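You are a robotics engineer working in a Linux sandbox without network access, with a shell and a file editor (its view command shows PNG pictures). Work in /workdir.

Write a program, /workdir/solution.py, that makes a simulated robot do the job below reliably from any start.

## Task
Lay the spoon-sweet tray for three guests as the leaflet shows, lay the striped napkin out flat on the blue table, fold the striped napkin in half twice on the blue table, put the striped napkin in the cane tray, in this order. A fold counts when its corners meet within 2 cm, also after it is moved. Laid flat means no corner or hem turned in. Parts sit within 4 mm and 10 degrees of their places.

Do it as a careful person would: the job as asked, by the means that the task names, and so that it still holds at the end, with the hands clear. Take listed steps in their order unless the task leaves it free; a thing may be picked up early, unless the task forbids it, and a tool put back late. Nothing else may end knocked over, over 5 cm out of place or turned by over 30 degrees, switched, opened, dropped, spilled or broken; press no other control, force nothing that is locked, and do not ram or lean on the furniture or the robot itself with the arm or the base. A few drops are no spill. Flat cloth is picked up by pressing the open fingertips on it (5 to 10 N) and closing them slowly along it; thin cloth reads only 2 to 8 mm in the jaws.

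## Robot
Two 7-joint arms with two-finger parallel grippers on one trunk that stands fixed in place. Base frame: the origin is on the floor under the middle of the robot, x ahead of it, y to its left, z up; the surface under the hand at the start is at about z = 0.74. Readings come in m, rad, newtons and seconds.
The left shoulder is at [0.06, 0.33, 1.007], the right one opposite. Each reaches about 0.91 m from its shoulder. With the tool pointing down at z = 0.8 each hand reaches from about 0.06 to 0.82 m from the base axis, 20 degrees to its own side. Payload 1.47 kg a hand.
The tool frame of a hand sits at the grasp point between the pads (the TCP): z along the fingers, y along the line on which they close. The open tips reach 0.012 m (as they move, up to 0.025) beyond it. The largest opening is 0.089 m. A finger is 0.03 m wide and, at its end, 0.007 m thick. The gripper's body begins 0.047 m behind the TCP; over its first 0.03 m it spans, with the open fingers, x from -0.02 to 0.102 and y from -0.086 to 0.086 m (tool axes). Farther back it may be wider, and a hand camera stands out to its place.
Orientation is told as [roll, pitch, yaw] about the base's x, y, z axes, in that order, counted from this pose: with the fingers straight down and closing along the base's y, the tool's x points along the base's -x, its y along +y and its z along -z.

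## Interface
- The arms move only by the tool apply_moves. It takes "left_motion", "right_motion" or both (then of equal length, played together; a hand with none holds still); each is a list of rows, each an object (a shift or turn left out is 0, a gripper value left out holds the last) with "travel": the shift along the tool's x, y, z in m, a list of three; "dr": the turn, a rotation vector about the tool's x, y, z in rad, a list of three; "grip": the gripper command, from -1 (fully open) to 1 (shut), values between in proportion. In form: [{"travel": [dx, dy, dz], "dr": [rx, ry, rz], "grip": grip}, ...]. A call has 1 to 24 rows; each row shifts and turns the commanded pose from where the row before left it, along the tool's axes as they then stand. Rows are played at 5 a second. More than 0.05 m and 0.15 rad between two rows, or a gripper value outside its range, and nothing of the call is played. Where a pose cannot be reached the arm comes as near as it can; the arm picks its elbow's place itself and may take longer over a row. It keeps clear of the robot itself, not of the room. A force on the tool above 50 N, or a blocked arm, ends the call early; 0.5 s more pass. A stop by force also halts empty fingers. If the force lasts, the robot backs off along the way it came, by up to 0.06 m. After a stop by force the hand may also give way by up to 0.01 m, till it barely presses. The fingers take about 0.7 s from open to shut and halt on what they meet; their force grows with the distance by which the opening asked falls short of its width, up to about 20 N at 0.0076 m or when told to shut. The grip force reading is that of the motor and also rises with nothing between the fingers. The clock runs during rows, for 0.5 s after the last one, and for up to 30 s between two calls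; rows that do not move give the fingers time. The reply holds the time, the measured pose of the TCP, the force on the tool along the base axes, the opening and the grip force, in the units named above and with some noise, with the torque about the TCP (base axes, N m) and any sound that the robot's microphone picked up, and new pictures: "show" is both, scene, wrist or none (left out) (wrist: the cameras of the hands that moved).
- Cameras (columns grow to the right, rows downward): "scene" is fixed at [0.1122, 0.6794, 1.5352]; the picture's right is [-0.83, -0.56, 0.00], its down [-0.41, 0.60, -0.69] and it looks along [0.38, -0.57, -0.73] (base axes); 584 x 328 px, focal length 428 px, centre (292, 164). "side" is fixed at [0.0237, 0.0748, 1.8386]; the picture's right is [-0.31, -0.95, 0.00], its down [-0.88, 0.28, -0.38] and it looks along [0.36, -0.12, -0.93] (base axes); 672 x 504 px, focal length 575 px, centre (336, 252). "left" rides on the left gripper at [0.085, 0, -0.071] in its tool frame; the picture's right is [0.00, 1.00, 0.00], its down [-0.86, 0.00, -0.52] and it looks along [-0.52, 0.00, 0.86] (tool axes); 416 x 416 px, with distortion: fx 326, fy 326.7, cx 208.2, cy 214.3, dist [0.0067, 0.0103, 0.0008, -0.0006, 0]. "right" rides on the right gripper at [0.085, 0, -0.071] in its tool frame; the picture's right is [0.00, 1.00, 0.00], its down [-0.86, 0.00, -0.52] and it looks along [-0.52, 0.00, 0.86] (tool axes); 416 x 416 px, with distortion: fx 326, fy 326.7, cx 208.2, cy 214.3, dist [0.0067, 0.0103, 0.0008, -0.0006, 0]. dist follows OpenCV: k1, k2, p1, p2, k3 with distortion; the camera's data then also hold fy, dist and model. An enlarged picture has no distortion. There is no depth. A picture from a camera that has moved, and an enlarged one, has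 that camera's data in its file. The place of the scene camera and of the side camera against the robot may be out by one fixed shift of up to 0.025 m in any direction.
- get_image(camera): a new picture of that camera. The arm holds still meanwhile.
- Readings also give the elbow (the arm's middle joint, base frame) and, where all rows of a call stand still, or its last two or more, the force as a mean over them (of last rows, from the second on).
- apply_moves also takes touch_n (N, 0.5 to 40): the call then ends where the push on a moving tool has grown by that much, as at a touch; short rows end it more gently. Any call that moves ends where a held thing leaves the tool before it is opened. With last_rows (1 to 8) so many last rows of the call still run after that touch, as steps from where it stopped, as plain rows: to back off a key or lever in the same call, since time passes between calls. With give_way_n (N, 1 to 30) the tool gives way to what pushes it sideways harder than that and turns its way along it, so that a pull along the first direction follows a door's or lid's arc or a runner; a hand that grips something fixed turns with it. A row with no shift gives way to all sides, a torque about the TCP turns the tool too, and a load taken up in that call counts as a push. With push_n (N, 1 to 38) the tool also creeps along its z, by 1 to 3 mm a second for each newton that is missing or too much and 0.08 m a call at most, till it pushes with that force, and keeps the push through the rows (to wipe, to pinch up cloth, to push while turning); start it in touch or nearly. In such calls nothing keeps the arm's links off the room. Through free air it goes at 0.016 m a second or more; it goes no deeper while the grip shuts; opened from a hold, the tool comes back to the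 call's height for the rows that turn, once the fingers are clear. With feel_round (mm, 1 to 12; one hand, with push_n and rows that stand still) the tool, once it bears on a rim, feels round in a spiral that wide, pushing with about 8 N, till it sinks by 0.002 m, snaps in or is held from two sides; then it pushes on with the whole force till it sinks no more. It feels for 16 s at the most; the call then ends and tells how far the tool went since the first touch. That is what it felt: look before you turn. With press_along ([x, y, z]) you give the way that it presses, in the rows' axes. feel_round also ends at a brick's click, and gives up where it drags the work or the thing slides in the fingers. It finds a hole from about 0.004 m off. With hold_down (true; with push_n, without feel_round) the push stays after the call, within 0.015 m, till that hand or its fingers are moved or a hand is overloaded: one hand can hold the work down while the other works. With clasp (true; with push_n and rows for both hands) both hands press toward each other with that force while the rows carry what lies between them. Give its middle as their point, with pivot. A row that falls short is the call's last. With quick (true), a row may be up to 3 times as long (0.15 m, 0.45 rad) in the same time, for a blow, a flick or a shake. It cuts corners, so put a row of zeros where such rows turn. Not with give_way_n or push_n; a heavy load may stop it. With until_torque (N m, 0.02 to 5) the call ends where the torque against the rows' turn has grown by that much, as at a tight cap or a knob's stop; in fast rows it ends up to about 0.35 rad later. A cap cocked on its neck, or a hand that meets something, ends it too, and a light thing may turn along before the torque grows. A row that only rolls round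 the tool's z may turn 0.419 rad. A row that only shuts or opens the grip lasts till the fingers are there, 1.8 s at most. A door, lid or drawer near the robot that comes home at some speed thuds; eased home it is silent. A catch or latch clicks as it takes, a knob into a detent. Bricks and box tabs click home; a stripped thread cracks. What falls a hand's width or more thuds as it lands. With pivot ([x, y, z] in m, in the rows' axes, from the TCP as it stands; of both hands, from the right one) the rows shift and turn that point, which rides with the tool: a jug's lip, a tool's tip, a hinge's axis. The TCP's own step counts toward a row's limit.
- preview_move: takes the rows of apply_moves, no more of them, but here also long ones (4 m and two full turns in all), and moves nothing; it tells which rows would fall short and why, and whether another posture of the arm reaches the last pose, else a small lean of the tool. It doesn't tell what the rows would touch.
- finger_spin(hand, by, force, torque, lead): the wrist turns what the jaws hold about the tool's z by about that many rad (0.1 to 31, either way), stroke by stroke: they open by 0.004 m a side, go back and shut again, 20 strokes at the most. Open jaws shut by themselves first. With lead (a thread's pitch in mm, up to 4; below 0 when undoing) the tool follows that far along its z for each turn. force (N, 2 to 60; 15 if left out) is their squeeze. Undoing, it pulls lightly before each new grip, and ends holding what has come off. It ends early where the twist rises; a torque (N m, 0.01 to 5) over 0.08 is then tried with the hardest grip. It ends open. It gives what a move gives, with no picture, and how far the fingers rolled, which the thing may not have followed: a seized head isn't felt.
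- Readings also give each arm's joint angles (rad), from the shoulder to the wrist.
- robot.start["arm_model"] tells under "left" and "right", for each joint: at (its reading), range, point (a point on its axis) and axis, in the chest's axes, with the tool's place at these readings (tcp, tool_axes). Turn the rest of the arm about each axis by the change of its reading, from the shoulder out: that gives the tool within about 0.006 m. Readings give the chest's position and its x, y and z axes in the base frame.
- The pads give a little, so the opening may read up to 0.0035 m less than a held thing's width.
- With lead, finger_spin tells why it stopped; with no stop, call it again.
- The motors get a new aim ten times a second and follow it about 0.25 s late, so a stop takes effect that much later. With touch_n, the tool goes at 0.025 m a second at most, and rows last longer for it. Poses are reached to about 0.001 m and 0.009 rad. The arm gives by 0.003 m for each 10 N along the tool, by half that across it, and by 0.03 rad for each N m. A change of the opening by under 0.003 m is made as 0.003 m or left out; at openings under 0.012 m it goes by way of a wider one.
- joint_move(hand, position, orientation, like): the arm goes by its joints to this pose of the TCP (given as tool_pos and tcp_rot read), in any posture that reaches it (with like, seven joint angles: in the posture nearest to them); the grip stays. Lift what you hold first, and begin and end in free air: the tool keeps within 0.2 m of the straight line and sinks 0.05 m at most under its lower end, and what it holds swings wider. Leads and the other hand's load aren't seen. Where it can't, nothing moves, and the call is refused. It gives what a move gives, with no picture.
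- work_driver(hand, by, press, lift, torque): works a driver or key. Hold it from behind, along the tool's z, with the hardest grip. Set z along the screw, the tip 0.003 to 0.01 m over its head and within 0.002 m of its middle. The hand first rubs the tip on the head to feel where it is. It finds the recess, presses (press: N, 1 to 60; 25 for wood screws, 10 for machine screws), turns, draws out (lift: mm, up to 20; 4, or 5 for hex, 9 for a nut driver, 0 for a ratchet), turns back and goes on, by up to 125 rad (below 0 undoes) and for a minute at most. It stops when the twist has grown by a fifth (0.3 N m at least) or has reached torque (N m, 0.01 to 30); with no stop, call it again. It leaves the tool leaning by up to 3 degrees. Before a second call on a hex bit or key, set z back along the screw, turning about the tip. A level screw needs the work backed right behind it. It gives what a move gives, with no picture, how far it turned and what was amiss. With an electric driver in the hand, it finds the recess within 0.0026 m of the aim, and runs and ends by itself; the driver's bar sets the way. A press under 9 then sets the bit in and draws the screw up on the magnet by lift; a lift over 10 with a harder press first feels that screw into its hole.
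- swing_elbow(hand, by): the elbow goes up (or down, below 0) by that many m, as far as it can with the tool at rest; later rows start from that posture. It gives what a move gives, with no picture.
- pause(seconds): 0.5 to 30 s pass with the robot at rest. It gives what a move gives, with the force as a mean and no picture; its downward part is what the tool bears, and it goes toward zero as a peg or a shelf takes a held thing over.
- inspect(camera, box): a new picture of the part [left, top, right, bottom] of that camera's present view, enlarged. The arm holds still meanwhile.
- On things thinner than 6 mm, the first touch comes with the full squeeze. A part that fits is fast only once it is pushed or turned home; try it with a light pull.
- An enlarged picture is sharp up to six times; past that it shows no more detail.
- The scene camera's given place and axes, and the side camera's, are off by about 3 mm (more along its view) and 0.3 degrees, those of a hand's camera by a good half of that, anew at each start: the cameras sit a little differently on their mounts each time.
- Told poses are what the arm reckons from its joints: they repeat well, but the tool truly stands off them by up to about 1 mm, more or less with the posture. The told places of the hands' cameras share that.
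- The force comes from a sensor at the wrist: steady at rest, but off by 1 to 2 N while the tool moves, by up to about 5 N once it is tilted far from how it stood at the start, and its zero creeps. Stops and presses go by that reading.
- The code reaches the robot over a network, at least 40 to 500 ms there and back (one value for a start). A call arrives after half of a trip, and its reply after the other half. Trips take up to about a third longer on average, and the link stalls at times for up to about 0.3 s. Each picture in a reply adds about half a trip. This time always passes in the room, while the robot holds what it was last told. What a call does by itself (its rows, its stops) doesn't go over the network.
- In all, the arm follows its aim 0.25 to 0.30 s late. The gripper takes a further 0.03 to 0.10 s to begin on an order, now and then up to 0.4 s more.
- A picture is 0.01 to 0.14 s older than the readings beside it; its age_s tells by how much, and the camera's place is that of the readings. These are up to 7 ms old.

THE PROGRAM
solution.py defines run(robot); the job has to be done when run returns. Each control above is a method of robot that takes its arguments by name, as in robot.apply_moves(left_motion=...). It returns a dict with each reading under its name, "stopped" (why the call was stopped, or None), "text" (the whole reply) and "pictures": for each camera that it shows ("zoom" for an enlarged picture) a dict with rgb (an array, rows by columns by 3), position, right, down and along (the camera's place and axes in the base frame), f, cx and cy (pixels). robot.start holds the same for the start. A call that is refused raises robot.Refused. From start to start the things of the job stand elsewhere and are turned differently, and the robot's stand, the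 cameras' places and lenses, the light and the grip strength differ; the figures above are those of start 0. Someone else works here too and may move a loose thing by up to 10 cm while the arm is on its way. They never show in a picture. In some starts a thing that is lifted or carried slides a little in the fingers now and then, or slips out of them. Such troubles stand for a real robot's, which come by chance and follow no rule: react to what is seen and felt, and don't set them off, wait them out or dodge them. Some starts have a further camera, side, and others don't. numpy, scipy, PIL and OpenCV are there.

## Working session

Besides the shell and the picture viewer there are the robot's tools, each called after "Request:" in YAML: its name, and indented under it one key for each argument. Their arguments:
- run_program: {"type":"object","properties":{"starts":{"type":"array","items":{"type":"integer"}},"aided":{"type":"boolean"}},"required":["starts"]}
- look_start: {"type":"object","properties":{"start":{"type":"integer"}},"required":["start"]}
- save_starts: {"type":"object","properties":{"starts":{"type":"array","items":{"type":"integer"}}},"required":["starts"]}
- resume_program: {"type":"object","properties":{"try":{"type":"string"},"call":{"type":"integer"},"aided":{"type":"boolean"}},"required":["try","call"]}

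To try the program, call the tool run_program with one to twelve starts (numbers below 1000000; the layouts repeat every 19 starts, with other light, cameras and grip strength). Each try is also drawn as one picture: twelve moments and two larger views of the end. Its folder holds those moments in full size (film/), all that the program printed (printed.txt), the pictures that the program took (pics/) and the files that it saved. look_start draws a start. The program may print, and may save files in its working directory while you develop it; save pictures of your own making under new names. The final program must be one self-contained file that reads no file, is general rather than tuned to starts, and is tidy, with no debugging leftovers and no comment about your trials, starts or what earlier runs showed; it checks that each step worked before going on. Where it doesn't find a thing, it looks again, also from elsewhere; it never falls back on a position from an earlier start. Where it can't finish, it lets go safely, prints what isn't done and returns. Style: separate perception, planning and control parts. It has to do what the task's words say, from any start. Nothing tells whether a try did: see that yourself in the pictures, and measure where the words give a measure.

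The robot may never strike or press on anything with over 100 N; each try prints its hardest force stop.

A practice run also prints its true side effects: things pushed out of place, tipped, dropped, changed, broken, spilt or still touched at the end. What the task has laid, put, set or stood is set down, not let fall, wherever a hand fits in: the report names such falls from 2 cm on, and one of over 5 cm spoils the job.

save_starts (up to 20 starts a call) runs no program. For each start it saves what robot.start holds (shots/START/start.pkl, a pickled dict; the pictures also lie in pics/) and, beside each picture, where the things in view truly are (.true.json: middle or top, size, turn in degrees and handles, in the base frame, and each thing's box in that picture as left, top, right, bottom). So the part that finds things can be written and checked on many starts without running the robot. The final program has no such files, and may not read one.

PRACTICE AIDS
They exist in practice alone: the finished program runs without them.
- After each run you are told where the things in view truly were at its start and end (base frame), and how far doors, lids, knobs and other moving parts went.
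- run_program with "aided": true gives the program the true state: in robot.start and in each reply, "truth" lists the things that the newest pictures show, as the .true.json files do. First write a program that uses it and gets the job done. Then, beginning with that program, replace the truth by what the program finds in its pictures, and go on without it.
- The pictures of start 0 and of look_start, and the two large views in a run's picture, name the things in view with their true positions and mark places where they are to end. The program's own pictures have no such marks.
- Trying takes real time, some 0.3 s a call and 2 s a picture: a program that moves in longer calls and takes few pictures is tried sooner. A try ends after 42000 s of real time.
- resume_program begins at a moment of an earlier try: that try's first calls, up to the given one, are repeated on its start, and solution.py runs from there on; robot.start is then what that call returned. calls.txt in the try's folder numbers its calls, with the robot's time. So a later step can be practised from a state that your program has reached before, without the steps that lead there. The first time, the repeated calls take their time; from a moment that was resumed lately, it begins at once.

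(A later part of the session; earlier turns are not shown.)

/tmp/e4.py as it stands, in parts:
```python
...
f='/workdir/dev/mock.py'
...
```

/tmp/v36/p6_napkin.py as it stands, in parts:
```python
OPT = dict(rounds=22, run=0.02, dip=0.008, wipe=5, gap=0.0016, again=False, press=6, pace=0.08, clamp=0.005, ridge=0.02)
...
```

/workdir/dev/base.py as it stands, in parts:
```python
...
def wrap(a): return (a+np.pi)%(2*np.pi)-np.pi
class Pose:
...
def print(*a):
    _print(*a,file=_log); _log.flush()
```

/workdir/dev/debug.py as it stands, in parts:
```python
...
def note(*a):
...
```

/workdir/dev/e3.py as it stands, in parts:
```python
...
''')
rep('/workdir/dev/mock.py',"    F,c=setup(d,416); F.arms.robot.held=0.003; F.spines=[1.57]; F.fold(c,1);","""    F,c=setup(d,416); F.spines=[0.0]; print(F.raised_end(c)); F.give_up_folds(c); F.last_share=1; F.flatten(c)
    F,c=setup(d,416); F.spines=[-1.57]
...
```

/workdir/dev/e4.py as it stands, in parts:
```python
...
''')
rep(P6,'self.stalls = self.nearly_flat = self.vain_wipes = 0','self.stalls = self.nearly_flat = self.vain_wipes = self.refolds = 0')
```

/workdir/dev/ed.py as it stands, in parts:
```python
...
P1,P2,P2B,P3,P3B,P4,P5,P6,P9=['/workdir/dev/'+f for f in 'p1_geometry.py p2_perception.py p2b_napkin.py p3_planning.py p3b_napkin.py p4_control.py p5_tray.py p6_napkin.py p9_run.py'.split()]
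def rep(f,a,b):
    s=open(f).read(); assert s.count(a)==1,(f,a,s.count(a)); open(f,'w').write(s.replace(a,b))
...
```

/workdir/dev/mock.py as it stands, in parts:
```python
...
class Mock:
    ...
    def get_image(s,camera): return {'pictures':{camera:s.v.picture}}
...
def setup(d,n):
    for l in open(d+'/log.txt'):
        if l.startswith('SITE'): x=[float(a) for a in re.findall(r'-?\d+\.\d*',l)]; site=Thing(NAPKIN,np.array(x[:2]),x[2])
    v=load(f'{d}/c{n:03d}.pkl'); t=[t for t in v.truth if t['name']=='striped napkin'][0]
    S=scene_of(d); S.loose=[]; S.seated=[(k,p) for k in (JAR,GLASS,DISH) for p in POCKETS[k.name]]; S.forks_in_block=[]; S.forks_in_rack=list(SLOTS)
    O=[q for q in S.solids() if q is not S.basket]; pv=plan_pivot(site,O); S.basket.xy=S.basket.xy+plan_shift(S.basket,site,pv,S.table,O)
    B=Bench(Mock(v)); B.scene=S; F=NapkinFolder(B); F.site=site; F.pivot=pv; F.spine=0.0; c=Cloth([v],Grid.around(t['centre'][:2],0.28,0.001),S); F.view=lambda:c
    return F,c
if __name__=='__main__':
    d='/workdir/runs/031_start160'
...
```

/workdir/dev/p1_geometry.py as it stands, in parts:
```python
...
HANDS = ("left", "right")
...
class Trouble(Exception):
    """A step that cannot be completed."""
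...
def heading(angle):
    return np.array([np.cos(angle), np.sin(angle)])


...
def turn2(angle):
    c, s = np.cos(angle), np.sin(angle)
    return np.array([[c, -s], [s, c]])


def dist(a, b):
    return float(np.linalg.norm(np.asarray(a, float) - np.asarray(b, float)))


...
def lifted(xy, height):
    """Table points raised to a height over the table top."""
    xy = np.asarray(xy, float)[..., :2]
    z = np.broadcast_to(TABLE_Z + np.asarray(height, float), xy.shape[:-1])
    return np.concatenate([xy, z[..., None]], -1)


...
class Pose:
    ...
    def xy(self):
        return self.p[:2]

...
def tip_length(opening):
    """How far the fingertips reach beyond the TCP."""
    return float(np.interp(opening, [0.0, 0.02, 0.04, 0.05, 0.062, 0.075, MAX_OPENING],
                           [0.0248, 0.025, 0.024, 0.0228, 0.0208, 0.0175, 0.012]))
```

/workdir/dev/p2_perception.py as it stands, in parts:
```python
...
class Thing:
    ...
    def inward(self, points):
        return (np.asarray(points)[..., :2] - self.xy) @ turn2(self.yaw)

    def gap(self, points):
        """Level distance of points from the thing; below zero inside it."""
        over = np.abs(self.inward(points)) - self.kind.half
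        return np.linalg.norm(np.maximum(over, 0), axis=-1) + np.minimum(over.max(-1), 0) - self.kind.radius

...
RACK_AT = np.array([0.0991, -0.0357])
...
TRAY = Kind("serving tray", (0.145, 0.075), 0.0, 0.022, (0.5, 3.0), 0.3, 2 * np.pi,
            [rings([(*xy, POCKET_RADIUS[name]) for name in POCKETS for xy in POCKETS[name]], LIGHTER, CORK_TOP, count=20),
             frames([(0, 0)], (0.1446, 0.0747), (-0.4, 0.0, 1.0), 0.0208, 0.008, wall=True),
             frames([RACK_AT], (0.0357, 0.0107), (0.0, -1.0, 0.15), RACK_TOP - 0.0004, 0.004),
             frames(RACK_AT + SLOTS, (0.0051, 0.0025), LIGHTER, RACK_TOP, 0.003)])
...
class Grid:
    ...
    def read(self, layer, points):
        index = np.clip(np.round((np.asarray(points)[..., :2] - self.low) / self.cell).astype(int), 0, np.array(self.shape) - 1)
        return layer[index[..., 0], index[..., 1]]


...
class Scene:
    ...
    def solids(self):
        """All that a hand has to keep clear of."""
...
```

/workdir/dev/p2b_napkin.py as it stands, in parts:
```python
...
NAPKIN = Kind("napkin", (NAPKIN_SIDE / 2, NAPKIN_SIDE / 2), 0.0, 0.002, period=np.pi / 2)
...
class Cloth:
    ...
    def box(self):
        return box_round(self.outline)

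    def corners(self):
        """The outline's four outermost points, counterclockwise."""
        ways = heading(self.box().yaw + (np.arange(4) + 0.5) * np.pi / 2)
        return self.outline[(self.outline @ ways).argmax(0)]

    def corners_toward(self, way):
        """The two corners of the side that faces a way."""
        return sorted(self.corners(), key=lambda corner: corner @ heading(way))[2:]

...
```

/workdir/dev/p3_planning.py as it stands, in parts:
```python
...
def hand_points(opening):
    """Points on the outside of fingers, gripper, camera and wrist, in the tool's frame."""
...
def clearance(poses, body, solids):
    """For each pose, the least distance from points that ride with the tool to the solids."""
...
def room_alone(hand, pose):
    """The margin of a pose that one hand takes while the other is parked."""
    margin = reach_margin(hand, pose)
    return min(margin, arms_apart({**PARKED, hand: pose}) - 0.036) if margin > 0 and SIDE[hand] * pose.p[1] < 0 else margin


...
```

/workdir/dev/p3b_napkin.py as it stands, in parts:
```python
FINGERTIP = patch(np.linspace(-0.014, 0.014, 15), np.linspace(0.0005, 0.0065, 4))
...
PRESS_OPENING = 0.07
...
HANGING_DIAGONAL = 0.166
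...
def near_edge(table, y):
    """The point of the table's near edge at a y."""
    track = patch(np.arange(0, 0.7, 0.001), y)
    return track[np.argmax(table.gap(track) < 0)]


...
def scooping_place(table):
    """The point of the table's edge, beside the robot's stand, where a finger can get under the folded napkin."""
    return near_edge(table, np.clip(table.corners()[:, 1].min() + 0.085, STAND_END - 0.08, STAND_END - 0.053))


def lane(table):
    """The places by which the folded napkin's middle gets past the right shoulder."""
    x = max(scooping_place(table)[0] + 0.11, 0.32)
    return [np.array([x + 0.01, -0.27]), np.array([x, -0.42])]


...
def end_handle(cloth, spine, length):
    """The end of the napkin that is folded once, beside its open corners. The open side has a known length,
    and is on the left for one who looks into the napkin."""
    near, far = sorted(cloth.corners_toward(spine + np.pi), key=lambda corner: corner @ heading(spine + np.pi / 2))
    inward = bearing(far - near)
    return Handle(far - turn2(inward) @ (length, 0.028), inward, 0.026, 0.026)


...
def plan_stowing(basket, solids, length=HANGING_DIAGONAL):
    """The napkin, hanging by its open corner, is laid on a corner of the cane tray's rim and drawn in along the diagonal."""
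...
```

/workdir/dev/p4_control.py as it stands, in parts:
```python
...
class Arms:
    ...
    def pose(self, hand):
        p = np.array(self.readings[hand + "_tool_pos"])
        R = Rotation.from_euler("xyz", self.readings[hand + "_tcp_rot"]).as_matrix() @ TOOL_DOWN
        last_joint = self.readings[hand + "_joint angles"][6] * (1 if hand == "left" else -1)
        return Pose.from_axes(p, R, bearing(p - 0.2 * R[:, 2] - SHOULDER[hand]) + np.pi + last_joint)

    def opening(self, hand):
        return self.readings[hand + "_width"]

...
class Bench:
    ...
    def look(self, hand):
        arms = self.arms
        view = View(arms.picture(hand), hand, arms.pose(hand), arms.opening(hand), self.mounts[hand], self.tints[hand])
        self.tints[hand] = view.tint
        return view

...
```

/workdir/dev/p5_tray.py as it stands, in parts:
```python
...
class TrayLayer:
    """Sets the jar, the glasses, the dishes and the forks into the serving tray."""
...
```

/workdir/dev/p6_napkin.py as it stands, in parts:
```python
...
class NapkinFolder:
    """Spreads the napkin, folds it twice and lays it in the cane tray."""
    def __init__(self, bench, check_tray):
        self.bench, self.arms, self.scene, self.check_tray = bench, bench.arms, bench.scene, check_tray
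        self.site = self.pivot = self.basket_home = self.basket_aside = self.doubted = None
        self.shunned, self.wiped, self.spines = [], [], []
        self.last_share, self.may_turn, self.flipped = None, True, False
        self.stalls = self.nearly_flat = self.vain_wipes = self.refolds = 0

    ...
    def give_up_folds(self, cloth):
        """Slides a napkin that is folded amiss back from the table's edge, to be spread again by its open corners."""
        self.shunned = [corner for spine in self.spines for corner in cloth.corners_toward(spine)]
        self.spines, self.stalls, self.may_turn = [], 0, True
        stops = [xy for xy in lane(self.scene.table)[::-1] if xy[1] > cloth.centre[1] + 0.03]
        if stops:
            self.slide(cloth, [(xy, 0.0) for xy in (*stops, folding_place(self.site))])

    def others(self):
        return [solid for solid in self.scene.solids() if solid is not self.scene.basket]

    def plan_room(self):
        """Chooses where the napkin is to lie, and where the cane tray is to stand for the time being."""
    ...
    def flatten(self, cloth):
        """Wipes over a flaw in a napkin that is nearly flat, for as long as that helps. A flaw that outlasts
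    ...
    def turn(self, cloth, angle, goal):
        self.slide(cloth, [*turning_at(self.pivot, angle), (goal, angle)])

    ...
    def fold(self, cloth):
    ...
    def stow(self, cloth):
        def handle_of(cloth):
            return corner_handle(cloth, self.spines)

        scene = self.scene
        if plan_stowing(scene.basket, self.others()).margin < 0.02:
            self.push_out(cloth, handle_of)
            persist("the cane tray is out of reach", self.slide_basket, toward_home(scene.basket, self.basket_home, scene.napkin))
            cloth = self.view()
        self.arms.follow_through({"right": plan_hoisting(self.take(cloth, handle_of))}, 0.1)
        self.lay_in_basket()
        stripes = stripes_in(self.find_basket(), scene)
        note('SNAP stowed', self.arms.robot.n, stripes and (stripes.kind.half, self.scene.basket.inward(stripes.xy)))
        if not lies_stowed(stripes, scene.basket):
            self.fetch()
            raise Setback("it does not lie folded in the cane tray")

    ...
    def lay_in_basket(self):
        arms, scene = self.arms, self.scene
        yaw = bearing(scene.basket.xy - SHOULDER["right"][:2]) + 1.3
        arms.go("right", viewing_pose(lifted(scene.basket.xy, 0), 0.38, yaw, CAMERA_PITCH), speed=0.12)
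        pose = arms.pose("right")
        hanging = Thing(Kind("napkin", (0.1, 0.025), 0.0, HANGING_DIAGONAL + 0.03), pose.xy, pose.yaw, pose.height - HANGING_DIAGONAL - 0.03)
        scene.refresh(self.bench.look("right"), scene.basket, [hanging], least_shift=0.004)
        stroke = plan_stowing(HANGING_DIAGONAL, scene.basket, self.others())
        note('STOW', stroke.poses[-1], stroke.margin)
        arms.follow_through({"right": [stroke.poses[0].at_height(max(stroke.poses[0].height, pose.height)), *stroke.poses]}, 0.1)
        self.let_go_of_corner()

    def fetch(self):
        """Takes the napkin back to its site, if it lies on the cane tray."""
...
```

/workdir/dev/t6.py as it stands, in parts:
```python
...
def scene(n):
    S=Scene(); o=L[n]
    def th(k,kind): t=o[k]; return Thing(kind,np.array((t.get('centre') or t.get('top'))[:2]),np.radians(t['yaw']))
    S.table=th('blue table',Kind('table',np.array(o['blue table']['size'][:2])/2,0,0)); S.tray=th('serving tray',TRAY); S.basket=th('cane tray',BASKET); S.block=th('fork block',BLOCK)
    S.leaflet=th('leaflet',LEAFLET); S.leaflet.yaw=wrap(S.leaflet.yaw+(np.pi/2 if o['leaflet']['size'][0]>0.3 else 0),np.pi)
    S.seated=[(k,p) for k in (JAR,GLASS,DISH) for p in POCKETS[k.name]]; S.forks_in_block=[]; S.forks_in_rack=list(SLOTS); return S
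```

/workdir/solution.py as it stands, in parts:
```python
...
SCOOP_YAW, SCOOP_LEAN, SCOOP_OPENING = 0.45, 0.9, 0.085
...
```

```bash
cd /workdir/dev; ls ../runs/071*/ | grep -v -E '^[cf][0-9]' ; cat p5_tray.py
```

```text
calls.txt
film
film.png
log.txt
pics
printed.txt
solution.py


SPIRAL = sorted(patch(np.arange(-3, 4) * 0.0015, np.arange(-1, 2) * 0.0016), key=lambda step: np.hypot(step[0], 0.9 * step[1]))
PROBES = [(step, 0.0) for count in (5, 9, 13) for step in SPIRAL[:count]]
DISH_PROBES = [(step, 0.0) for step in SPIRAL[:13]]
FORK_STIFFNESS, ROCKING_OPENING, FORK_LEAN_LIMIT = 4000, 0.036, 0.0075
FORK_PROBES = [(step, turn) for count in (5, 9, 13) for turn in (0.0, 0.2, -0.2) for step in SPIRAL[:count]]


@dataclass
class Hold:
    """A part in the jaws: where its foot and its outline are in the tool's frame."""
    part: Thing
    plan: Transfer
    grasp: Pose
    foot: np.ndarray
    outline: np.ndarray


class TrayLayer:
    """Sets the jar, the glasses, the dishes and the forks into the serving tray."""

    def __init__(self, bench):
        self.bench, self.arms, self.scene = bench, bench.arms, bench.scene
        self.fork_holds = {}

    def lay(self):
        for _ in range(3):
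            for seat in SEATS:
                if seat not in self.scene.seated:
                    persist(f"a {seat[0].name} is not in its pocket", self.seat_part, *seat, attempts=10)
            if self.all_seated():
                break
        else:
            raise Trouble("not all parts stay in their pockets")
        for slot in self.fork_order():
            persist("a fork is not in the rack", self.stand_fork, slot)
        self.straighten_forks()

    def all_seated(self):
        """Looks down on the tray from two sides. A part that neither view shows in its pocket is searched for anew."""
        bench, scene = self.bench, self.scene
        hand = max(HANDS, key=lambda hand: (hand in bench.calibrated, -dist(scene.tray.xy, SHOULDER[hand][:2])))
        bench.take_turn(hand)
        doubted = list(scene.seated)
        for turn in (0.0, 0.9, -0.9):
            bench.travel(hand, overview_pose(hand, scene.tray.xy, 0.33, turn), MAX_OPENING)
            view = bench.look(hand)
            scene.refresh(view, scene.tray)
            for seat in list(doubted):
                found = fit([view], scene.seat(*seat))
                note('CHECK', seat[0].name, (found.xy - scene.seat(*seat).xy) * 1000, found.score)
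                if found.score > (0.75 if seat[0] is GLASS else 0.85) and dist(found.xy, scene.seat(*seat).xy) < 0.005:
                    doubted.remove(seat)
            if not doubted:
                return True
        scene.seated = [seat for seat in scene.seated if seat not in doubted]
        bench.survey()
        return False

    def fork_order(self):
        """The rack's slots, beginning farthest from the camera, so that no fork hides the next slot."""
        scene = self.scene
        plan = plan_transfer(scene.block_fork(SLOTS[1]), scene.rack_fork(SLOTS[1]), scene.solids())
        return sorted(SLOTS, key=lambda slot: -scene.rack_fork(slot).xy @ heading(plan.place.yaw))

    def seat_part(self, kind, place):
        scene = self.scene
        for part in [part for part in scene.loose if part.kind in STOOD_UP]:
            self.stand_up(part)
        parts = [part for part in scene.loose if part.kind is kind]
        if not parts:
            self.bench.survey()
            raise Setback("it is not to be seen")
        part = min(parts, key=lambda part: (part.lift == 0, dist(part.xy, scene.tray.xy)))
        hold = self.pick(part, lambda: part, lambda: scene.seat(kind, place))
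        scene.loose.remove(part)
        self.put(hold, lambda: scene.seat(kind, place))
        self.bench.let_go(hold.plan.hand, GRIPS[kind.name].opening(GRIPS[kind.name].room_after))
        found = scene.seat(kind, place)
        seen = scene.refresh(self.bench.look(hold.plan.hand), found)
        note('SEATED', kind.name, (found.xy - scene.seat(kind, place).xy) * 1000, seen)
        if seen and (dist(found.xy, scene.seat(kind, place).xy) > 0.004 or kind is DISH and found.score < 0.75):
            scene.loose.append(found)
            raise Setback("it does not sit in it")
        scene.seated.append((kind, place))

    def stand_fork(self, slot):
        scene = self.scene
        if not scene.forks_in_block:
            raise Trouble("a fork is not in the rack: none is left in the block")
        source = min(scene.forks_in_block, key=lambda slot: (slot == SLOTS[1], scene.block_fork(slot).xy[0]))
        hold = self.pick(scene.block, lambda: scene.block_fork(source), lambda: scene.rack_fork(slot))
        scene.forks_in_block.remove(source)
        self.put(hold, lambda: scene.rack_fork(slot))
        self.arms.set_opening([hold.plan.hand], GRIPS["fork"].opening(GRIPS["fork"].room_after), rows=4)
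        self.fork_holds[slot] = hold
        self.rock_fork(slot)
        scene.forks_in_rack.append(slot)

    def rocking_pose(self, slot):
        """The pose with the fingertips beside the top of a fork in the rack."""
        hold, fork = self.fork_holds[slot], self.scene.rack_fork(slot)
        return grasp_pose(fork, self.held_over(hold, fork, 0.0).yaw, hold.plan.tilt).moved(up=0.02)

    def rock_fork(self, slot):
        """Nudges a fork's handle until the slot stops it, which turns the tines square.
        Then nudges it back a little past upright, where it rests against the slot's side."""
        arms, hand, middle = self.arms, self.fork_holds[slot].plan.hand, self.rocking_pose(slot)
        across = unit(middle.R[:2, 1])

        def push(shift):
            arms.play({hand: arms.rows({hand: [middle.moved(across * shift)]}, 0.02, ROCKING_OPENING)[hand] + [STILL] * 3})
            return (arms.pose(hand).xy - middle.xy) @ across, arms.force(hand)[:2] @ across

        push(0.0)
        _, free = push(0.011)
        for shift in np.arange(0.0175, 0.028, 0.0008):
            reached, force = push(shift)
            if free - force > 1.2:
                break
        else:
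            self.bench.let_go(hand, ROCKING_OPENING)
            raise Trouble("a fork does not stand in the rack")
        back = reached - (free - force) / FORK_STIFFNESS - ROCKING_OPENING - 0.0009
        push(back + 0.004)
        if push(back + 0.0003)[0] > back + 0.0009:
            push(back + 0.0003)
        note('ROCK', 1000 * (back + ROCKING_OPENING + 0.0009), free - force, 1000 * ((arms.pose(hand).xy - middle.xy) @ across - back))
        arms.go(hand, arms.pose(hand).moved(across * 0.001, 0.016), speed=0.01)
        self.bench.let_go(hand, ROCKING_OPENING)

    def straighten_forks(self):
        """Looks down on the rack, and rocks those forks again that lean too far."""
        bench, scene = self.bench, self.scene
        hand = self.fork_holds[scene.forks_in_rack[-1]].plan.hand
        for _ in range(4):
            bench.take_turn(hand)
            bench.travel(hand, overview_pose(hand, scene.rack().xy, 0.31), MAX_OPENING)
            view = bench.look(hand)
            scene.refresh(view, scene.tray, least_shift=0.004)
            scene.align_tray(view, scene.rack())
            leaning = [slot for slot in SLOTS if scene.fork_lean(view, slot) > FORK_LEAN_LIMIT]
            if not leaning:
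                break
            for slot in leaning:
                hand = self.fork_holds[slot].plan.hand
                bench.take_turn(hand)
                bench.travel(hand, self.rocking_pose(slot).moved(up=0.04), ROCKING_OPENING)
                self.rock_fork(slot)
        bench.park(hand)

    def stand_up(self, part):
        """Lays a fallen part down where there is room round it, grips it aslant, and turns it onto its foot."""
        arms, bench, scene, grip = self.arms, self.bench, self.scene, GRIPS[part.kind.name]
        hand, place = righting_place(part, scene)
        note('RIGHT', hand, place.xy, place.yaw)
        for other in [other for other in scene.loose if other is not part and other.kind not in STOOD_UP]:
            if part.gap(other.corners()).min() < 0.03 and plan_transfer(part, place, scene.solids()).cost > 20:
                self.move(other, Thing(other.kind, bare_spot(other.xy, 0.08, scene)))
                hand, place = righting_place(part, scene)
        self.move(part, place)
        bench.take_turn(hand)
        astride, opening = grasp_pose(part, place.yaw + np.pi, 0.0), grip.opening(0.012)
        bench.travel(hand, astride.moved(up=HOVER), opening)
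        arms.go(hand, astride.moved(up=0.04))
        if arms.go(hand, astride, touch_n=8) != "done":
            arms.go(hand, astride.moved(up=HOVER))
            bench.survey()
            raise Setback("the fingers met something")
        top_ahead = self.widens_ahead(hand, place.yaw) if part.kind is FALLEN_GLASS else np.cos(part.yaw - place.yaw) > 0
        aslant, upright = righting_poses(part, place.yaw, top_ahead)
        arms.go(hand, aslant, speed=0.06, opening=opening)
        arms.set_opening([hand], 0.03, rows=6)
        note('ASLANT', top_ahead, arms.opening(hand))
        if arms.opening(hand) > 0.035:
            arms.go(hand, aslant.at_height(0.07), upright.moved(up=0.03), speed=0.06)
            arms.go(hand, upright.moved(up=-0.015), speed=0.01, touch_n=3)
        bench.let_go(hand, opening)
        scene.loose[scene.loose.index(part)] = Thing(STOOD_UP[part.kind], upright.xy)

    def widens_ahead(self, hand, way):
        """Feels at two places whether a glass between the fingers grows wider along a way, toward its mouth."""
        arms, pose, widths = self.arms, self.arms.pose(hand), []
        for along in (-0.011, 0.011):
            arms.go(hand, pose.moved(along * heading(way)), speed=0.06)
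            arms.set_opening([hand], 0.03, rows=6)
            widths.append(arms.opening(hand))
            arms.set_opening([hand], 0.058, rows=3)
        note('WIDTHS', np.array(widths) * 1000)
        return widths[1] > widths[0]

    def move(self, part, goal):
        """Takes a loose part to another place on the table."""
        hold = self.pick(part, lambda: part, lambda: goal)
        self.scene.loose.remove(part)
        pose = self.held_over(hold, goal, 0.0)
        self.set_down(hold, pose, 0.0)
        part.xy, part.yaw, part.lift = goal.xy, part.yaw + pose.yaw - hold.grasp.yaw, 0.0
        self.scene.loose.append(part)

    def hover_over(self, mark, part, goal):
        """Plans a part's transfer and brings the open hand over it, again if a close look shows things moved."""
        bench, scene = self.bench, self.scene
        grip = GRIPS[part().kind.name]
        for _ in range(4):
            plan = plan_transfer(part(), goal(), scene.solids())
            note('PLAN', part().kind.name, plan)
            planned = [thing.xy for thing in scene.standing()]
            bench.take_turn(plan.hand)
            bench.calibrate(plan.hand, scene.tray)
            bench.travel(plan.hand, plan.pick.moved(up=HOVER), grip.opening(grip.room_before))
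            view = bench.look(plan.hand)
            if not scene.refresh(view, mark):
                bench.survey()
                raise Setback("it is not where it was")
            for thing in scene.loose:
                if thing is not mark and dist(thing.xy, mark.xy) < 0.15 and view.sees(thing.corners()) > 0.8:
                    scene.refresh(view, thing)
            if max(dist(xy, thing.xy) for xy, thing in zip(planned, scene.standing())) < 0.012:
                return plan
        raise Setback("it is never found where it was last seen")

    def pick(self, mark, part, goal):
        """Grips a part, whose place follows from the `mark`; `part` and `goal` tell where they are now."""
        arms, plan = self.arms, self.hover_over(mark, part, goal)
        part, hand = part(), plan.hand
        grip = GRIPS[part.kind.name]
        yaw = plan.pick.yaw + (wrap(part.yaw - plan.pick.yaw, np.pi) if part.kind.period else 0)
        grasp = grasp_pose(part, yaw, plan.tilt)
        above = grasp.moved(up=part.kind.height - grip.tips_at + 0.006)
        arms.go(hand, above)
        arms.settle(hand, above, tolerance=0.001)
        if arms.go(hand, grasp, touch_n=8) != "done":
            arms.go(hand, grasp.moved(up=HOVER))
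            raise Setback("the fingers met something")
        arms.settle(hand, grasp)
        arms.set_opening([hand], max(grip.width - 0.009, 0), rows=5)
        if not grip.holds(arms.opening(hand)):
            self.bench.let_go(hand, grip.opening(grip.room_before))
            raise Setback("the jaws missed it")
        grasp = arms.pose(hand)
        return Hold(part, plan, grasp, (lifted(part.xy, part.lift) - grasp.p) @ grasp.R * [1, 0, 1],
                    (part.corners() - grasp.p) @ grasp.R)

    def in_hand(self, hold):
        """The held part as it stands now."""
        pose = self.arms.pose(hold.plan.hand)
        foot = pose.p + pose.R @ hold.foot
        return Thing(hold.part.kind, foot[:2], pose.yaw, foot[2] - TABLE_Z)

    def check_hold(self, hold):
        """Gives up a part that has left the jaws, and sets one back that has slid far in them."""
        hand = hold.plan.hand
        if not GRIPS[hold.part.kind.name].holds(self.arms.opening(hand)):
            self.arms.rest()
            if self.arms.squeeze(hand) > 4:
                self.put_back(hold)
            self.bench.survey()
            raise Setback("it slipped in the fingers")

    def held_over(self, hold, goal, height, offset=(0.0, 0.0), turn=0.0):
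        """The pose that holds a part's foot at a height over its goal, offset along the tool's level axes and turned."""
        yaw = hold.plan.place.yaw + (wrap(goal.yaw - hold.plan.place.yaw, np.pi) if goal.kind.period else 0)
        pose = Pose([0, 0, 0], yaw + turn, heading(yaw + turn) * hold.plan.tilt)
        return pose.at(lifted(goal.xy + turn2(yaw) @ offset, height) - pose.R @ hold.foot)

    def sight_tines(self, hold):
        """Holds a fork over the bare table to see where its foot is, since it turns easily between the pads."""
        hand, pose = hold.plan.hand, self.arms.pose(hold.plan.hand)
        sight = pose.R @ (hold.foot - CAMERA_AT)
        to_table = pose.R @ hold.foot - 0.13 * sight / sight[2]
        spot = bare_spot(pose.xy + to_table[:2], 0.06, self.scene)
        for ahead in (0.0, 0.025, -0.025):
            self.bench.travel(hand, pose.at(lifted(spot + (ahead, 0.0), 0) - to_table), load=hold.outline)
            self.check_hold(hold)
            foot = fork_foot(self.bench.look(hand), hold.foot)
            if foot is not None:
                hold.foot = foot * (1, 0.4, 1)
                break
        note('TINES', hold.foot * 1000)

    def aim(self, hold, goal, rim):
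        """Holds a part over its goal as a close look shows it; looks from higher up if the tray is not there."""
        bench, scene, hand = self.bench, self.scene, hold.plan.hand
        if hold.part.kind is FORK:
            self.sight_tines(hold)
        for rise in (0.13, 0.2, None):
            bench.travel(hand, self.held_over(hold, goal(), rim + 0.06), load=hold.outline)
            self.check_hold(hold)
            landmark = scene.rack() if goal().kind is FORK else Thing(POCKET[goal().kind.name], goal().xy)
            if scene.align_tray(bench.look(hand), landmark, self.in_hand(hold)) or not rise:
                return
            bench.travel(hand, self.held_over(hold, goal(), rim + rise), load=hold.outline)
            scene.refresh(bench.look(hand), scene.tray, [self.in_hand(hold)], least_shift=0.008)

    def probe(self, hold, start, lowest):
        """Lowers a part from a pose until it touches. Gives its foot's height then, or None without a touch."""
        arms, hand = self.arms, hold.plan.hand
        touched = arms.go(hand, start, touch_n=5) != "done"
        if not touched:
            arms.settle(hand, start, hold.foot)
            down = lowest - self.in_hand(hold).lift
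            touched = arms.go(hand, arms.pose(hand).moved(up=down), speed=0.007, touch_n=3) != "done"
        return self.in_hand(hold).lift if touched else None

    def put(self, hold, goal):
        """Carries a part to its goal and lowers it, at places round about while it meets the rim.
        A part may have slid in the jaws, so a step between two touches tells the floor as well as its height does."""
        arms, hand = self.arms, hold.plan.hand
        rim, floor = RACK_TOP if hold.part.kind is FORK else CORK_TOP, goal().lift
        arms.go(hand, arms.pose(hand).moved(up=0.045), speed=0.08)
        self.check_hold(hold)
        pattern = {FORK: FORK_PROBES, DISH: DISH_PROBES}.get(hold.part.kind, PROBES)
        probes, touches, clear = list(pattern), [], rim + 0.012
        for count in range(len(pattern)):
            offset, turn = probe = probes.pop(0)
            if not touches or not offset.any() and (hold.part.kind is FORK or count == 5):
                self.aim(hold, goal, rim)
            depth = self.probe(hold, self.held_over(hold, goal(), clear, offset, turn), floor - 0.005)
            note('DOWN', hold.part.kind.name, count, offset * 1000, turn, depth or 0.0)
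            self.check_hold(hold)
            if depth is None or depth > rim + 0.018:
                arms.go(hand, arms.pose(hand).moved(up=0.03), speed=0.05)
                probes, touches = list(pattern), []
                continue
            if depth < 0.4 * rim + 0.6 * floor or any((rim - floor) / 2 < other - depth < rim - floor + 0.003 for other, _ in touches):
                return
            if hold.part.kind is FORK and len(touches) > 1 and all(abs(other - depth) < 0.0015 for other, _ in touches[:2]):
                hold.foot[2], depth, touches = hold.foot[2] + depth - rim, rim, [(rim, probe)]
            lower = [spot for other, spot in touches if depth - other > (rim - floor) / 2]
            probes = lower[:1] + probes
            touches = [(depth, probe)] + ([] if lower else touches)
            clear = depth + 0.004 + (rim - floor) * (depth < floor + 0.018)
            arms.go(hand, arms.pose(hand).moved(up=clear - depth), speed=0.05)
        self.put_back(hold)
        self.bench.survey()
        raise Setback("it does not go in")

    def set_down(self, hold, pose, lift):
        """Lowers a part by touch onto ground of a height, from over a pose, and lets go of it."""
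        hand, grip = hold.plan.hand, GRIPS[hold.part.kind.name]
        self.arms.go(hand, self.arms.pose(hand).moved(up=0.04), speed=0.08)
        self.bench.travel(hand, pose.moved(up=0.06), load=hold.outline + (0, 0, 0.04))
        if self.arms.squeeze(hand) < 4:
            self.bench.survey()
            raise Setback("it slipped out of the fingers")
        self.probe(hold, pose.moved(up=0.03), lift - 0.005)
        self.bench.let_go(hand, grip.opening(grip.room_after))

    def put_back(self, hold):
        """Sets a part down where it was taken from."""
        part = hold.part
        self.set_down(hold, hold.grasp, part.lift)
        if part.kind is FORK:
            self.scene.forks_in_block.insert(0, min(SLOTS, key=lambda slot: dist(self.scene.block.outward(slot), part.xy)))
```

```bash
cd /workdir/dev; cat ed.py t60.py
```

```text
def sub(f,a,b,n=1):
    f='/workdir/dev/'+f; s=open(f).read(); assert s.count(a)>=1,(f,a); open(f,'w').write(s.replace(a,b) if n==0 else s.replace(a,b,n))
def cut(f,a,b,new):
    f='/workdir/dev/'+f; s=open(f).read(); i=s.index(a); j=s.index(b,i) if b else len(s); open(f,'w').write(s[:i]+new+s[j:])
P1,P2,P2B,P3,P3B,P4,P5,P6,P9=['/workdir/dev/'+f for f in 'p1_geometry.py p2_perception.py p2b_napkin.py p3_planning.py p3b_napkin.py p4_control.py p5_tray.py p6_napkin.py p9_run.py'.split()]
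def rep(f,a,b):
    s=open(f).read(); assert s.count(a)==1,(f,a,s.count(a)); open(f,'w').write(s.replace(a,b))
def between(f,a,b,new):
    s=open(f).read(); i=s.index(a); j=s.index(b,i) if b else len(s); open(f,'w').write(s[:i]+new+s[j:])
# fold stages: corners relative to the held line (along, ahead, down) in mm: before, hanging, landed.  t60.py 'run*' 1|2
import sys,re,glob,ast,numpy as np
F=int(sys.argv[2]); P=lambda s:[float(x) for x in re.findall(r'-?\d+\.\d+',s)]
def rel(C,mid,yaw,z=0.74):
    b=np.array([np.cos(yaw),np.sin(yaw)]); a=np.array([-b[1],b[0]])
    return np.c_[(C[:,:2]-mid[:2])@a,(C[:,:2]-mid[:2])@b,z-C[:,2]]*1000
def sc(C):
    D=sorted(np.linalg.norm(p-q) for i,p in enumerate(C) for q in C[:i]); return 'E%.0f'%(1000*D[-1]) if F==2 else 'e%.0f %.0f'%(1000*D[0],1000*D[1])
def row(t,R,order,tail=''): print('   %s'%t,*['%4.0f %4.0f %3.0f|'%tuple(r) for r in R[order]],tail)
for d in sorted(glob.glob('/workdir/runs/'+sys.argv[1])):
    on=False; C0=None
    for l in open(d+'/log.txt'):
        m=re.match(r'  #\d+ pic right look<view.*?(\[\[.*\]\])',l)
        if m:
            C0=np.array(ast.literal_eval(m[1]))
            if on==2: row('R',rel(C0,np.array(L1[:2]),L1[2]),order,sc(C0)+' '+l.split()[0])
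            on=False
        if l.startswith('FOLD'):
            v=P(l); L0,L1=v[:5],v[5:10]; on=(L0[3]<0.2)==(F==2); pre=C0
        if on and l.startswith('PINCH'): pin=l.split()[1:3]
        if on and l.startswith('LANDING'):
            R0=rel(pre,np.array(L0[:2]),L0[2]); order=np.lexsort((R0[:,0]*(F==1)-R0[:,2]*(F==2),R0[:,1]>0)); print(d[-3:],*pin,l.split()[1]); row('0',R0,order)
        if on and l.startswith('STAGE'):
            x=ast.literal_eval(l.split(None,3)[3]); on=2
            if x['C'] is None: continue
            T=np.array(x['tips']); C=np.array(x['C']); a=(T[0]-T[1])[:2]; mid=T.mean(0)
            row(l[6],rel(C,mid,np.arctan2(-a[0],a[1]),mid[2]),order,sc(C))
```

```bash
cd /workdir/dev; cat > xv.py <<'EOF'
# whole-job testbed with truth logging (works unaided too)
def truth_of(robot, name): return [t for t in robot.truth or [] if t['name'] == name and 'centre' in t]
AIDED = lambda r: bool(r.start.get('truth'))
def forks(self, tag):
    r = self.arms.robot
    if not AIDED(r): return
    r.get_image(camera='scene'); tr = truth_of(r, 'serving tray')
    if not tr: return note('FORKS', tag, 'unseen')
    T = Thing(TRAY, np.array(tr[0]['centre'][:2]), np.radians(tr[0]['yaw']))
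    note('FORKS', tag, T.xy, sorted(('x%.0f y%.1f yaw%.0f tilt%d' % (*(1000 * (T.inward(t['centre']) - RACK_AT)), wrap(t['yaw'] - tr[0]['yaw'], 180), t['tilt'])) for t in truth_of(r, 'sweet fork') if T.gap(t['centre']) < 0 and t['centre'][2] < 0.815))
def tell(F, tag, fresh=True):
    r = F.arms.robot
    if not AIDED(r): return
    if fresh: r.get_image(camera='right')
    t = [t for t in r.truth or [] if t['name'] == 'striped napkin']
    if not t: return note('SNAP', tag, r.n, 'unseen')
    C = np.array(t[0]['own_corners']); p = F.arms.pose('right'); w = F.arms.opening('right'); D = (C - p.p) @ p.R - (0, w / 2, tip_length(w))
    note('SNAP', tag, r.n, '|'.join('%4.0f %4.0f %4.0f' % tuple(-1000 * d[::-1]) for d in D) if fresh else '', 'E%.0f' % (1000 * max(dist(u, v) for u in C for v in C)), 'w%.1f' % (1000 * w))
_wuf, _view, _lay, _stowed = NapkinFolder.work_upper_finger, NapkinFolder.view, NapkinFolder.lay_in_basket, lies_stowed
def _w(self, opening, rows):
    _wuf(self, opening, rows)
    if not opening: tell(self, 'shut%d' % len(self.spines))
def _timed_view(self):
    if _time.time() - _T0 > LIMIT + 600 * bool(self.spines): raise Trouble('time')
    return _view(self)
_F = []
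def lies_stowed(stripes, basket):
    ok = _stowed(stripes, basket); tell(_F[0], 'laid %s' % ok, False); return ok
NapkinFolder.work_upper_finger, NapkinFolder.view = _w, _timed_view
_tidy, _straight = NapkinFolder.tidy_away, TrayLayer.straighten_forks
def _tidy2(self):
    _F.append(self); r = self.arms.robot; note('TRAY DONE', r.n, 'edge', near_edge(self.scene.table, -0.2)); r.tag = 'cloth'
    try: _tidy(self); note('NAPKIN DONE', _time.time() - _T0)
    except Trouble as t: note('TROUBLE', t); raise
def _straight2(self):
    _straight(self); forks(self, 'end')
NapkinFolder.tidy_away, TrayLayer.straighten_forks = _tidy2, _straight2
EOF
cat > xloop.py <<'EOF'
LIMIT = 70 * 60
OPT.update(rounds=90, again=True)
EOF
cat > mock.py.new <<'EOF'
EOF
python3 - <<'EOF'
s=open('/workdir/dev/mock.py').read()
i=s.index("if __name__=='__main__':")
s=s[:i].replace("F=NapkinFolder(B);","F=NapkinFolder(B,lambda:None); F.basket_home=S.basket.xy+0.1; F.basket_aside=S.basket.xy.copy();")+'''def attempt(f,*a):
    try: return f(*a)
    except (Setback,Trouble) as e: print(f.__name__,type(e).__name__,e)
if __name__=='__main__':
    d='/workdir/runs/031_start160'
    F,c=setup(d,486); F.flatten(c)
    F,c=setup(d,347); F.flatten(c); F.flatten(c)
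    for i in range(3): F.flatten(c)
    F.turn(c,3.0,F.site.xy)
    F,c=setup('/workdir/runs/045_start247',652); F.flatten(c); F.flatten(c)
    F,c=setup(d,401); F.fold(c); print(F.spines)
    F,c=setup(d,416); F.spines=[0.0]; F.give_up_folds(c); F.last_share=1; F.flatten(c)
    F,c=setup(d,416); F.spines=[0.0]; attempt(F.fold_across,c)
    F.spines=[0.0]; F.push_out=lambda cloth,h: replace(h(cloth),xy=scooping_place(F.scene.table)-0.026*heading(SCOOP_YAW),inward=SCOOP_YAW); attempt(F.fold_across,c); print(F.spines,min(m for h,p,m in F.arms.robot.calls))
    F.find_basket=lambda: F.bench.look('right'); F.arms.robot.held=0.004; F.scene.refresh=lambda *a,**k: True
    c2=setup(d,431)[1]; F.view=lambda:c2; attempt(F.stow,c2)
    F.spines=[0,1.57]; F.arms.robot.held=0.0; attempt(F.stow,c2)
    F.arms.robot.held=0.004; g=F.fetch.__globals__; _s=g['stripes_in']; g['stripes_in']=lambda v,s: Thing(NAPKIN,s.basket.xy); attempt(F.fetch); g['stripes_in']=_s
    attempt(F.slide_basket,F.scene.basket.xy+0.05)
    F.bench.calibrated=set(HANDS); F.plan_room(); attempt(F.make_room); print('ok')
'''
open('/workdir/dev/mock.py','w').write(s)
EOF
rm mock.py.new; OMP_NUM_THREADS=1 python3 mock.py 2>&1 | grep -v -E '^(EDGE|PINCH|TUG|SPAN|WIPE)' | tail -30
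```

```text
TURN right 3.0 0.033321800729836586
FLIP Line(middle=array([ 0.4384, -0.2224]), yaw=0.5, span=0.256551148888087, height=0.008, tilt=0.0) 0.018921663603978643
FOLD Line(middle=array([ 0.4817, -0.0951]), yaw=-0.013296667170142662, span=0.2597060738183669, height=0.17261836571009004, tilt=0.0) Line(middle=array([ 0.5136, -0.17  ]), yaw=0.0, span=0.2567060738183669, height=0.008, tilt=-0.5) 0.014360744147183913
[0.0]
OVERHANG -0.04440832253510025 [ 0.332 -0.518] [ 0.372  -0.0878] -1.0907302017458527
TURN right -1.0907302017458527 -0.023069519473939763
OVERHANG -0.04440832253510025 [ 0.332 -0.518] [ 0.372  -0.0878] -1.0907302017458527
TURN right -1.0907302017458527 -0.023069519473939763
OVERHANG -0.04440832253510025 [ 0.332 -0.518] [ 0.372  -0.0878] -1.0907302017458527
TURN right -1.0907302017458527 -0.023069519473939763
OVERHANG -0.04440832253510025 [ 0.332 -0.518] [ 0.372  -0.0878] -1.0907302017458527
TURN right -1.0907302017458527 -0.023069519473939763
OVERHANG -0.04440832253510025 [ 0.332 -0.518] [ 0.372  -0.0878] -1.0907302017458527
TURN right -1.0907302017458527 -0.023069519473939763
fold_across Setback it does not lie ready at the table's edge
SCOOP 2.0
[-1.1207963267948966, 3.5915926535897933] 0.06996832186894104
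RIM 0.004 [0.1 0.1]
SCOOP 4.0
Traceback (most recent call last):
  File "/workdir/dev/mock.py", line 53, in <module>
    c2=setup(d,431)[1]; F.view=lambda:c2; attempt(F.stow,c2)
                                          ~~~~~~~^^^^^^^^^^^
  File "/workdir/dev/mock.py", line 39, in attempt
    try: return f(*a)
                ~^^^^
  File "src", line 2494, in stow
  File "src", line 2557, in lay_in_basket
  File "src", line 1568, in plan_stowing
AttributeError: 'float' object has no attribute 'yaw'
```

```bash
cd /workdir/dev; python3 - <<'EOF'
from ed import *
rep(P6,"plan_stowing(HANGING_DIAGONAL, scene.basket, self.others())","plan_stowing(scene.basket, self.others())")
rep(P6," = self.vain_wipes = self.refolds = 0"," = self.vain_wipes = 0")
EOF
cat > t90.py <<'EOF'
from mock import *
d='/workdir/runs/031_start160'
F,c=setup(d,416); S=F.scene; table=S.table
print(table.corners()[:4,:2], S.basket.xy, c.centre, c.box().kind.half, c.box().yaw, lane(table))
for spine in (0.0,np.pi):
  length = dist(*c.corners_toward(spine + np.pi)); handle=end_handle(c,spine,length); ahead=heading(SCOOP_YAW); seen=scooping_place(table); turn=wrap(SCOOP_YAW-handle.inward)
  stops=[(c.centre,0.0)]+[(xy, 0.0) for xy in lane(table) if xy[1] < c.centre[1]]+[(seen - handle.overhang * ahead + turn2(turn) @ (c.centre - handle.xy), turn)]
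  print(length,stops)
  for yaw in np.arange(8)*np.pi/4:
    poses = [Pose(lifted(xy, tip_length(PRESS_OPENING)), yaw + turned) for xy, turned in stops]
    fingertips = poses[-1].xy + np.vstack([side * (FINGERTIP + (0, PRESS_OPENING / 2)) for side in (-1, 1)]) @ turn2(poses[-1].yaw).T
    print(np.round([room_alone('right',p) for p in poses],3), clearance(poses, hand_points(PRESS_OPENING), S.solids()).min(), 0.005-table.gap(fingertips).max())
EOF
OMP_NUM_THREADS=1 python3 t90.py
```

```text
[[0.9308 0.8053]
 [0.9308 0.8053]
 [0.9308 0.8053]
 [0.3274 0.8033]] [ 0.7177 -0.4098] [ 0.484  -0.0246] [0.0712 0.1411] 1.5385499733678902 [array([ 0.452, -0.27 ]), array([ 0.442, -0.42 ])]
0.13306013678032955 [(array([ 0.484 , -0.0246]), 0.0), (array([ 0.452, -0.27 ]), 0.0), (array([ 0.442, -0.42 ]), 0.0), (array([ 0.4164, -0.5995]), -1.0907302017458527)]
[ 0.042 -0.005  0.003  0.024] 0.07947571789053862 -0.028608609264594523
[-0.004  0.023  0.023  0.014] 0.10340467967874062 -0.04091685486717634
[0.042 0.023 0.023 0.03 ] 0.09215842219635771 -0.04042194067232608
[0.042 0.023 0.023 0.03 ] 0.07022691080547311 -0.023069519473939763
[0.042 0.023 0.023 0.03 ] 0.07947571789053862 -0.028608609264594523
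[0.042 0.023 0.023 0.03 ] 0.05452945079531529 -0.04091685486717634
[0.042 0.023 0.023 0.03 ] 0.07466161602613419 -0.04042194067232608
[0.042 0.023 0.023 0.03 ] 0.07022691080547311 -0.023069519473939763
0.1356244815658294 [(array([ 0.484 , -0.0246]), 0.0), (array([ 0.452, -0.27 ]), 0.0), (array([ 0.442, -0.42 ]), 0.0), (array([ 0.423 , -0.5957]), 2.116796617164381)]
[ 0.042 -0.005  0.003  0.03 ] 0.07947571789053862 -0.026772165934203288
[-0.004  0.023  0.023  0.03 ] 0.10340467967874062 -0.03699932978131871
[0.042 0.023 0.023 0.03 ] 0.09215842219635771 -0.03611852149311668
[0.042 0.023 0.023 0.03 ] 0.07022691080547311 -0.016914141558522115
[0.042 0.023 0.023 0.019] 0.07947571789053862 -0.026772165934203288
[0.042 0.023 0.023 0.019] 0.05452945079531529 -0.03699932978131871
[0.042 0.023 0.023 0.03 ] 0.07466161602613419 -0.03611852149311668
[0.042 0.023 0.023 0.03 ] 0.07022691080547311 -0.016914141558522115
```

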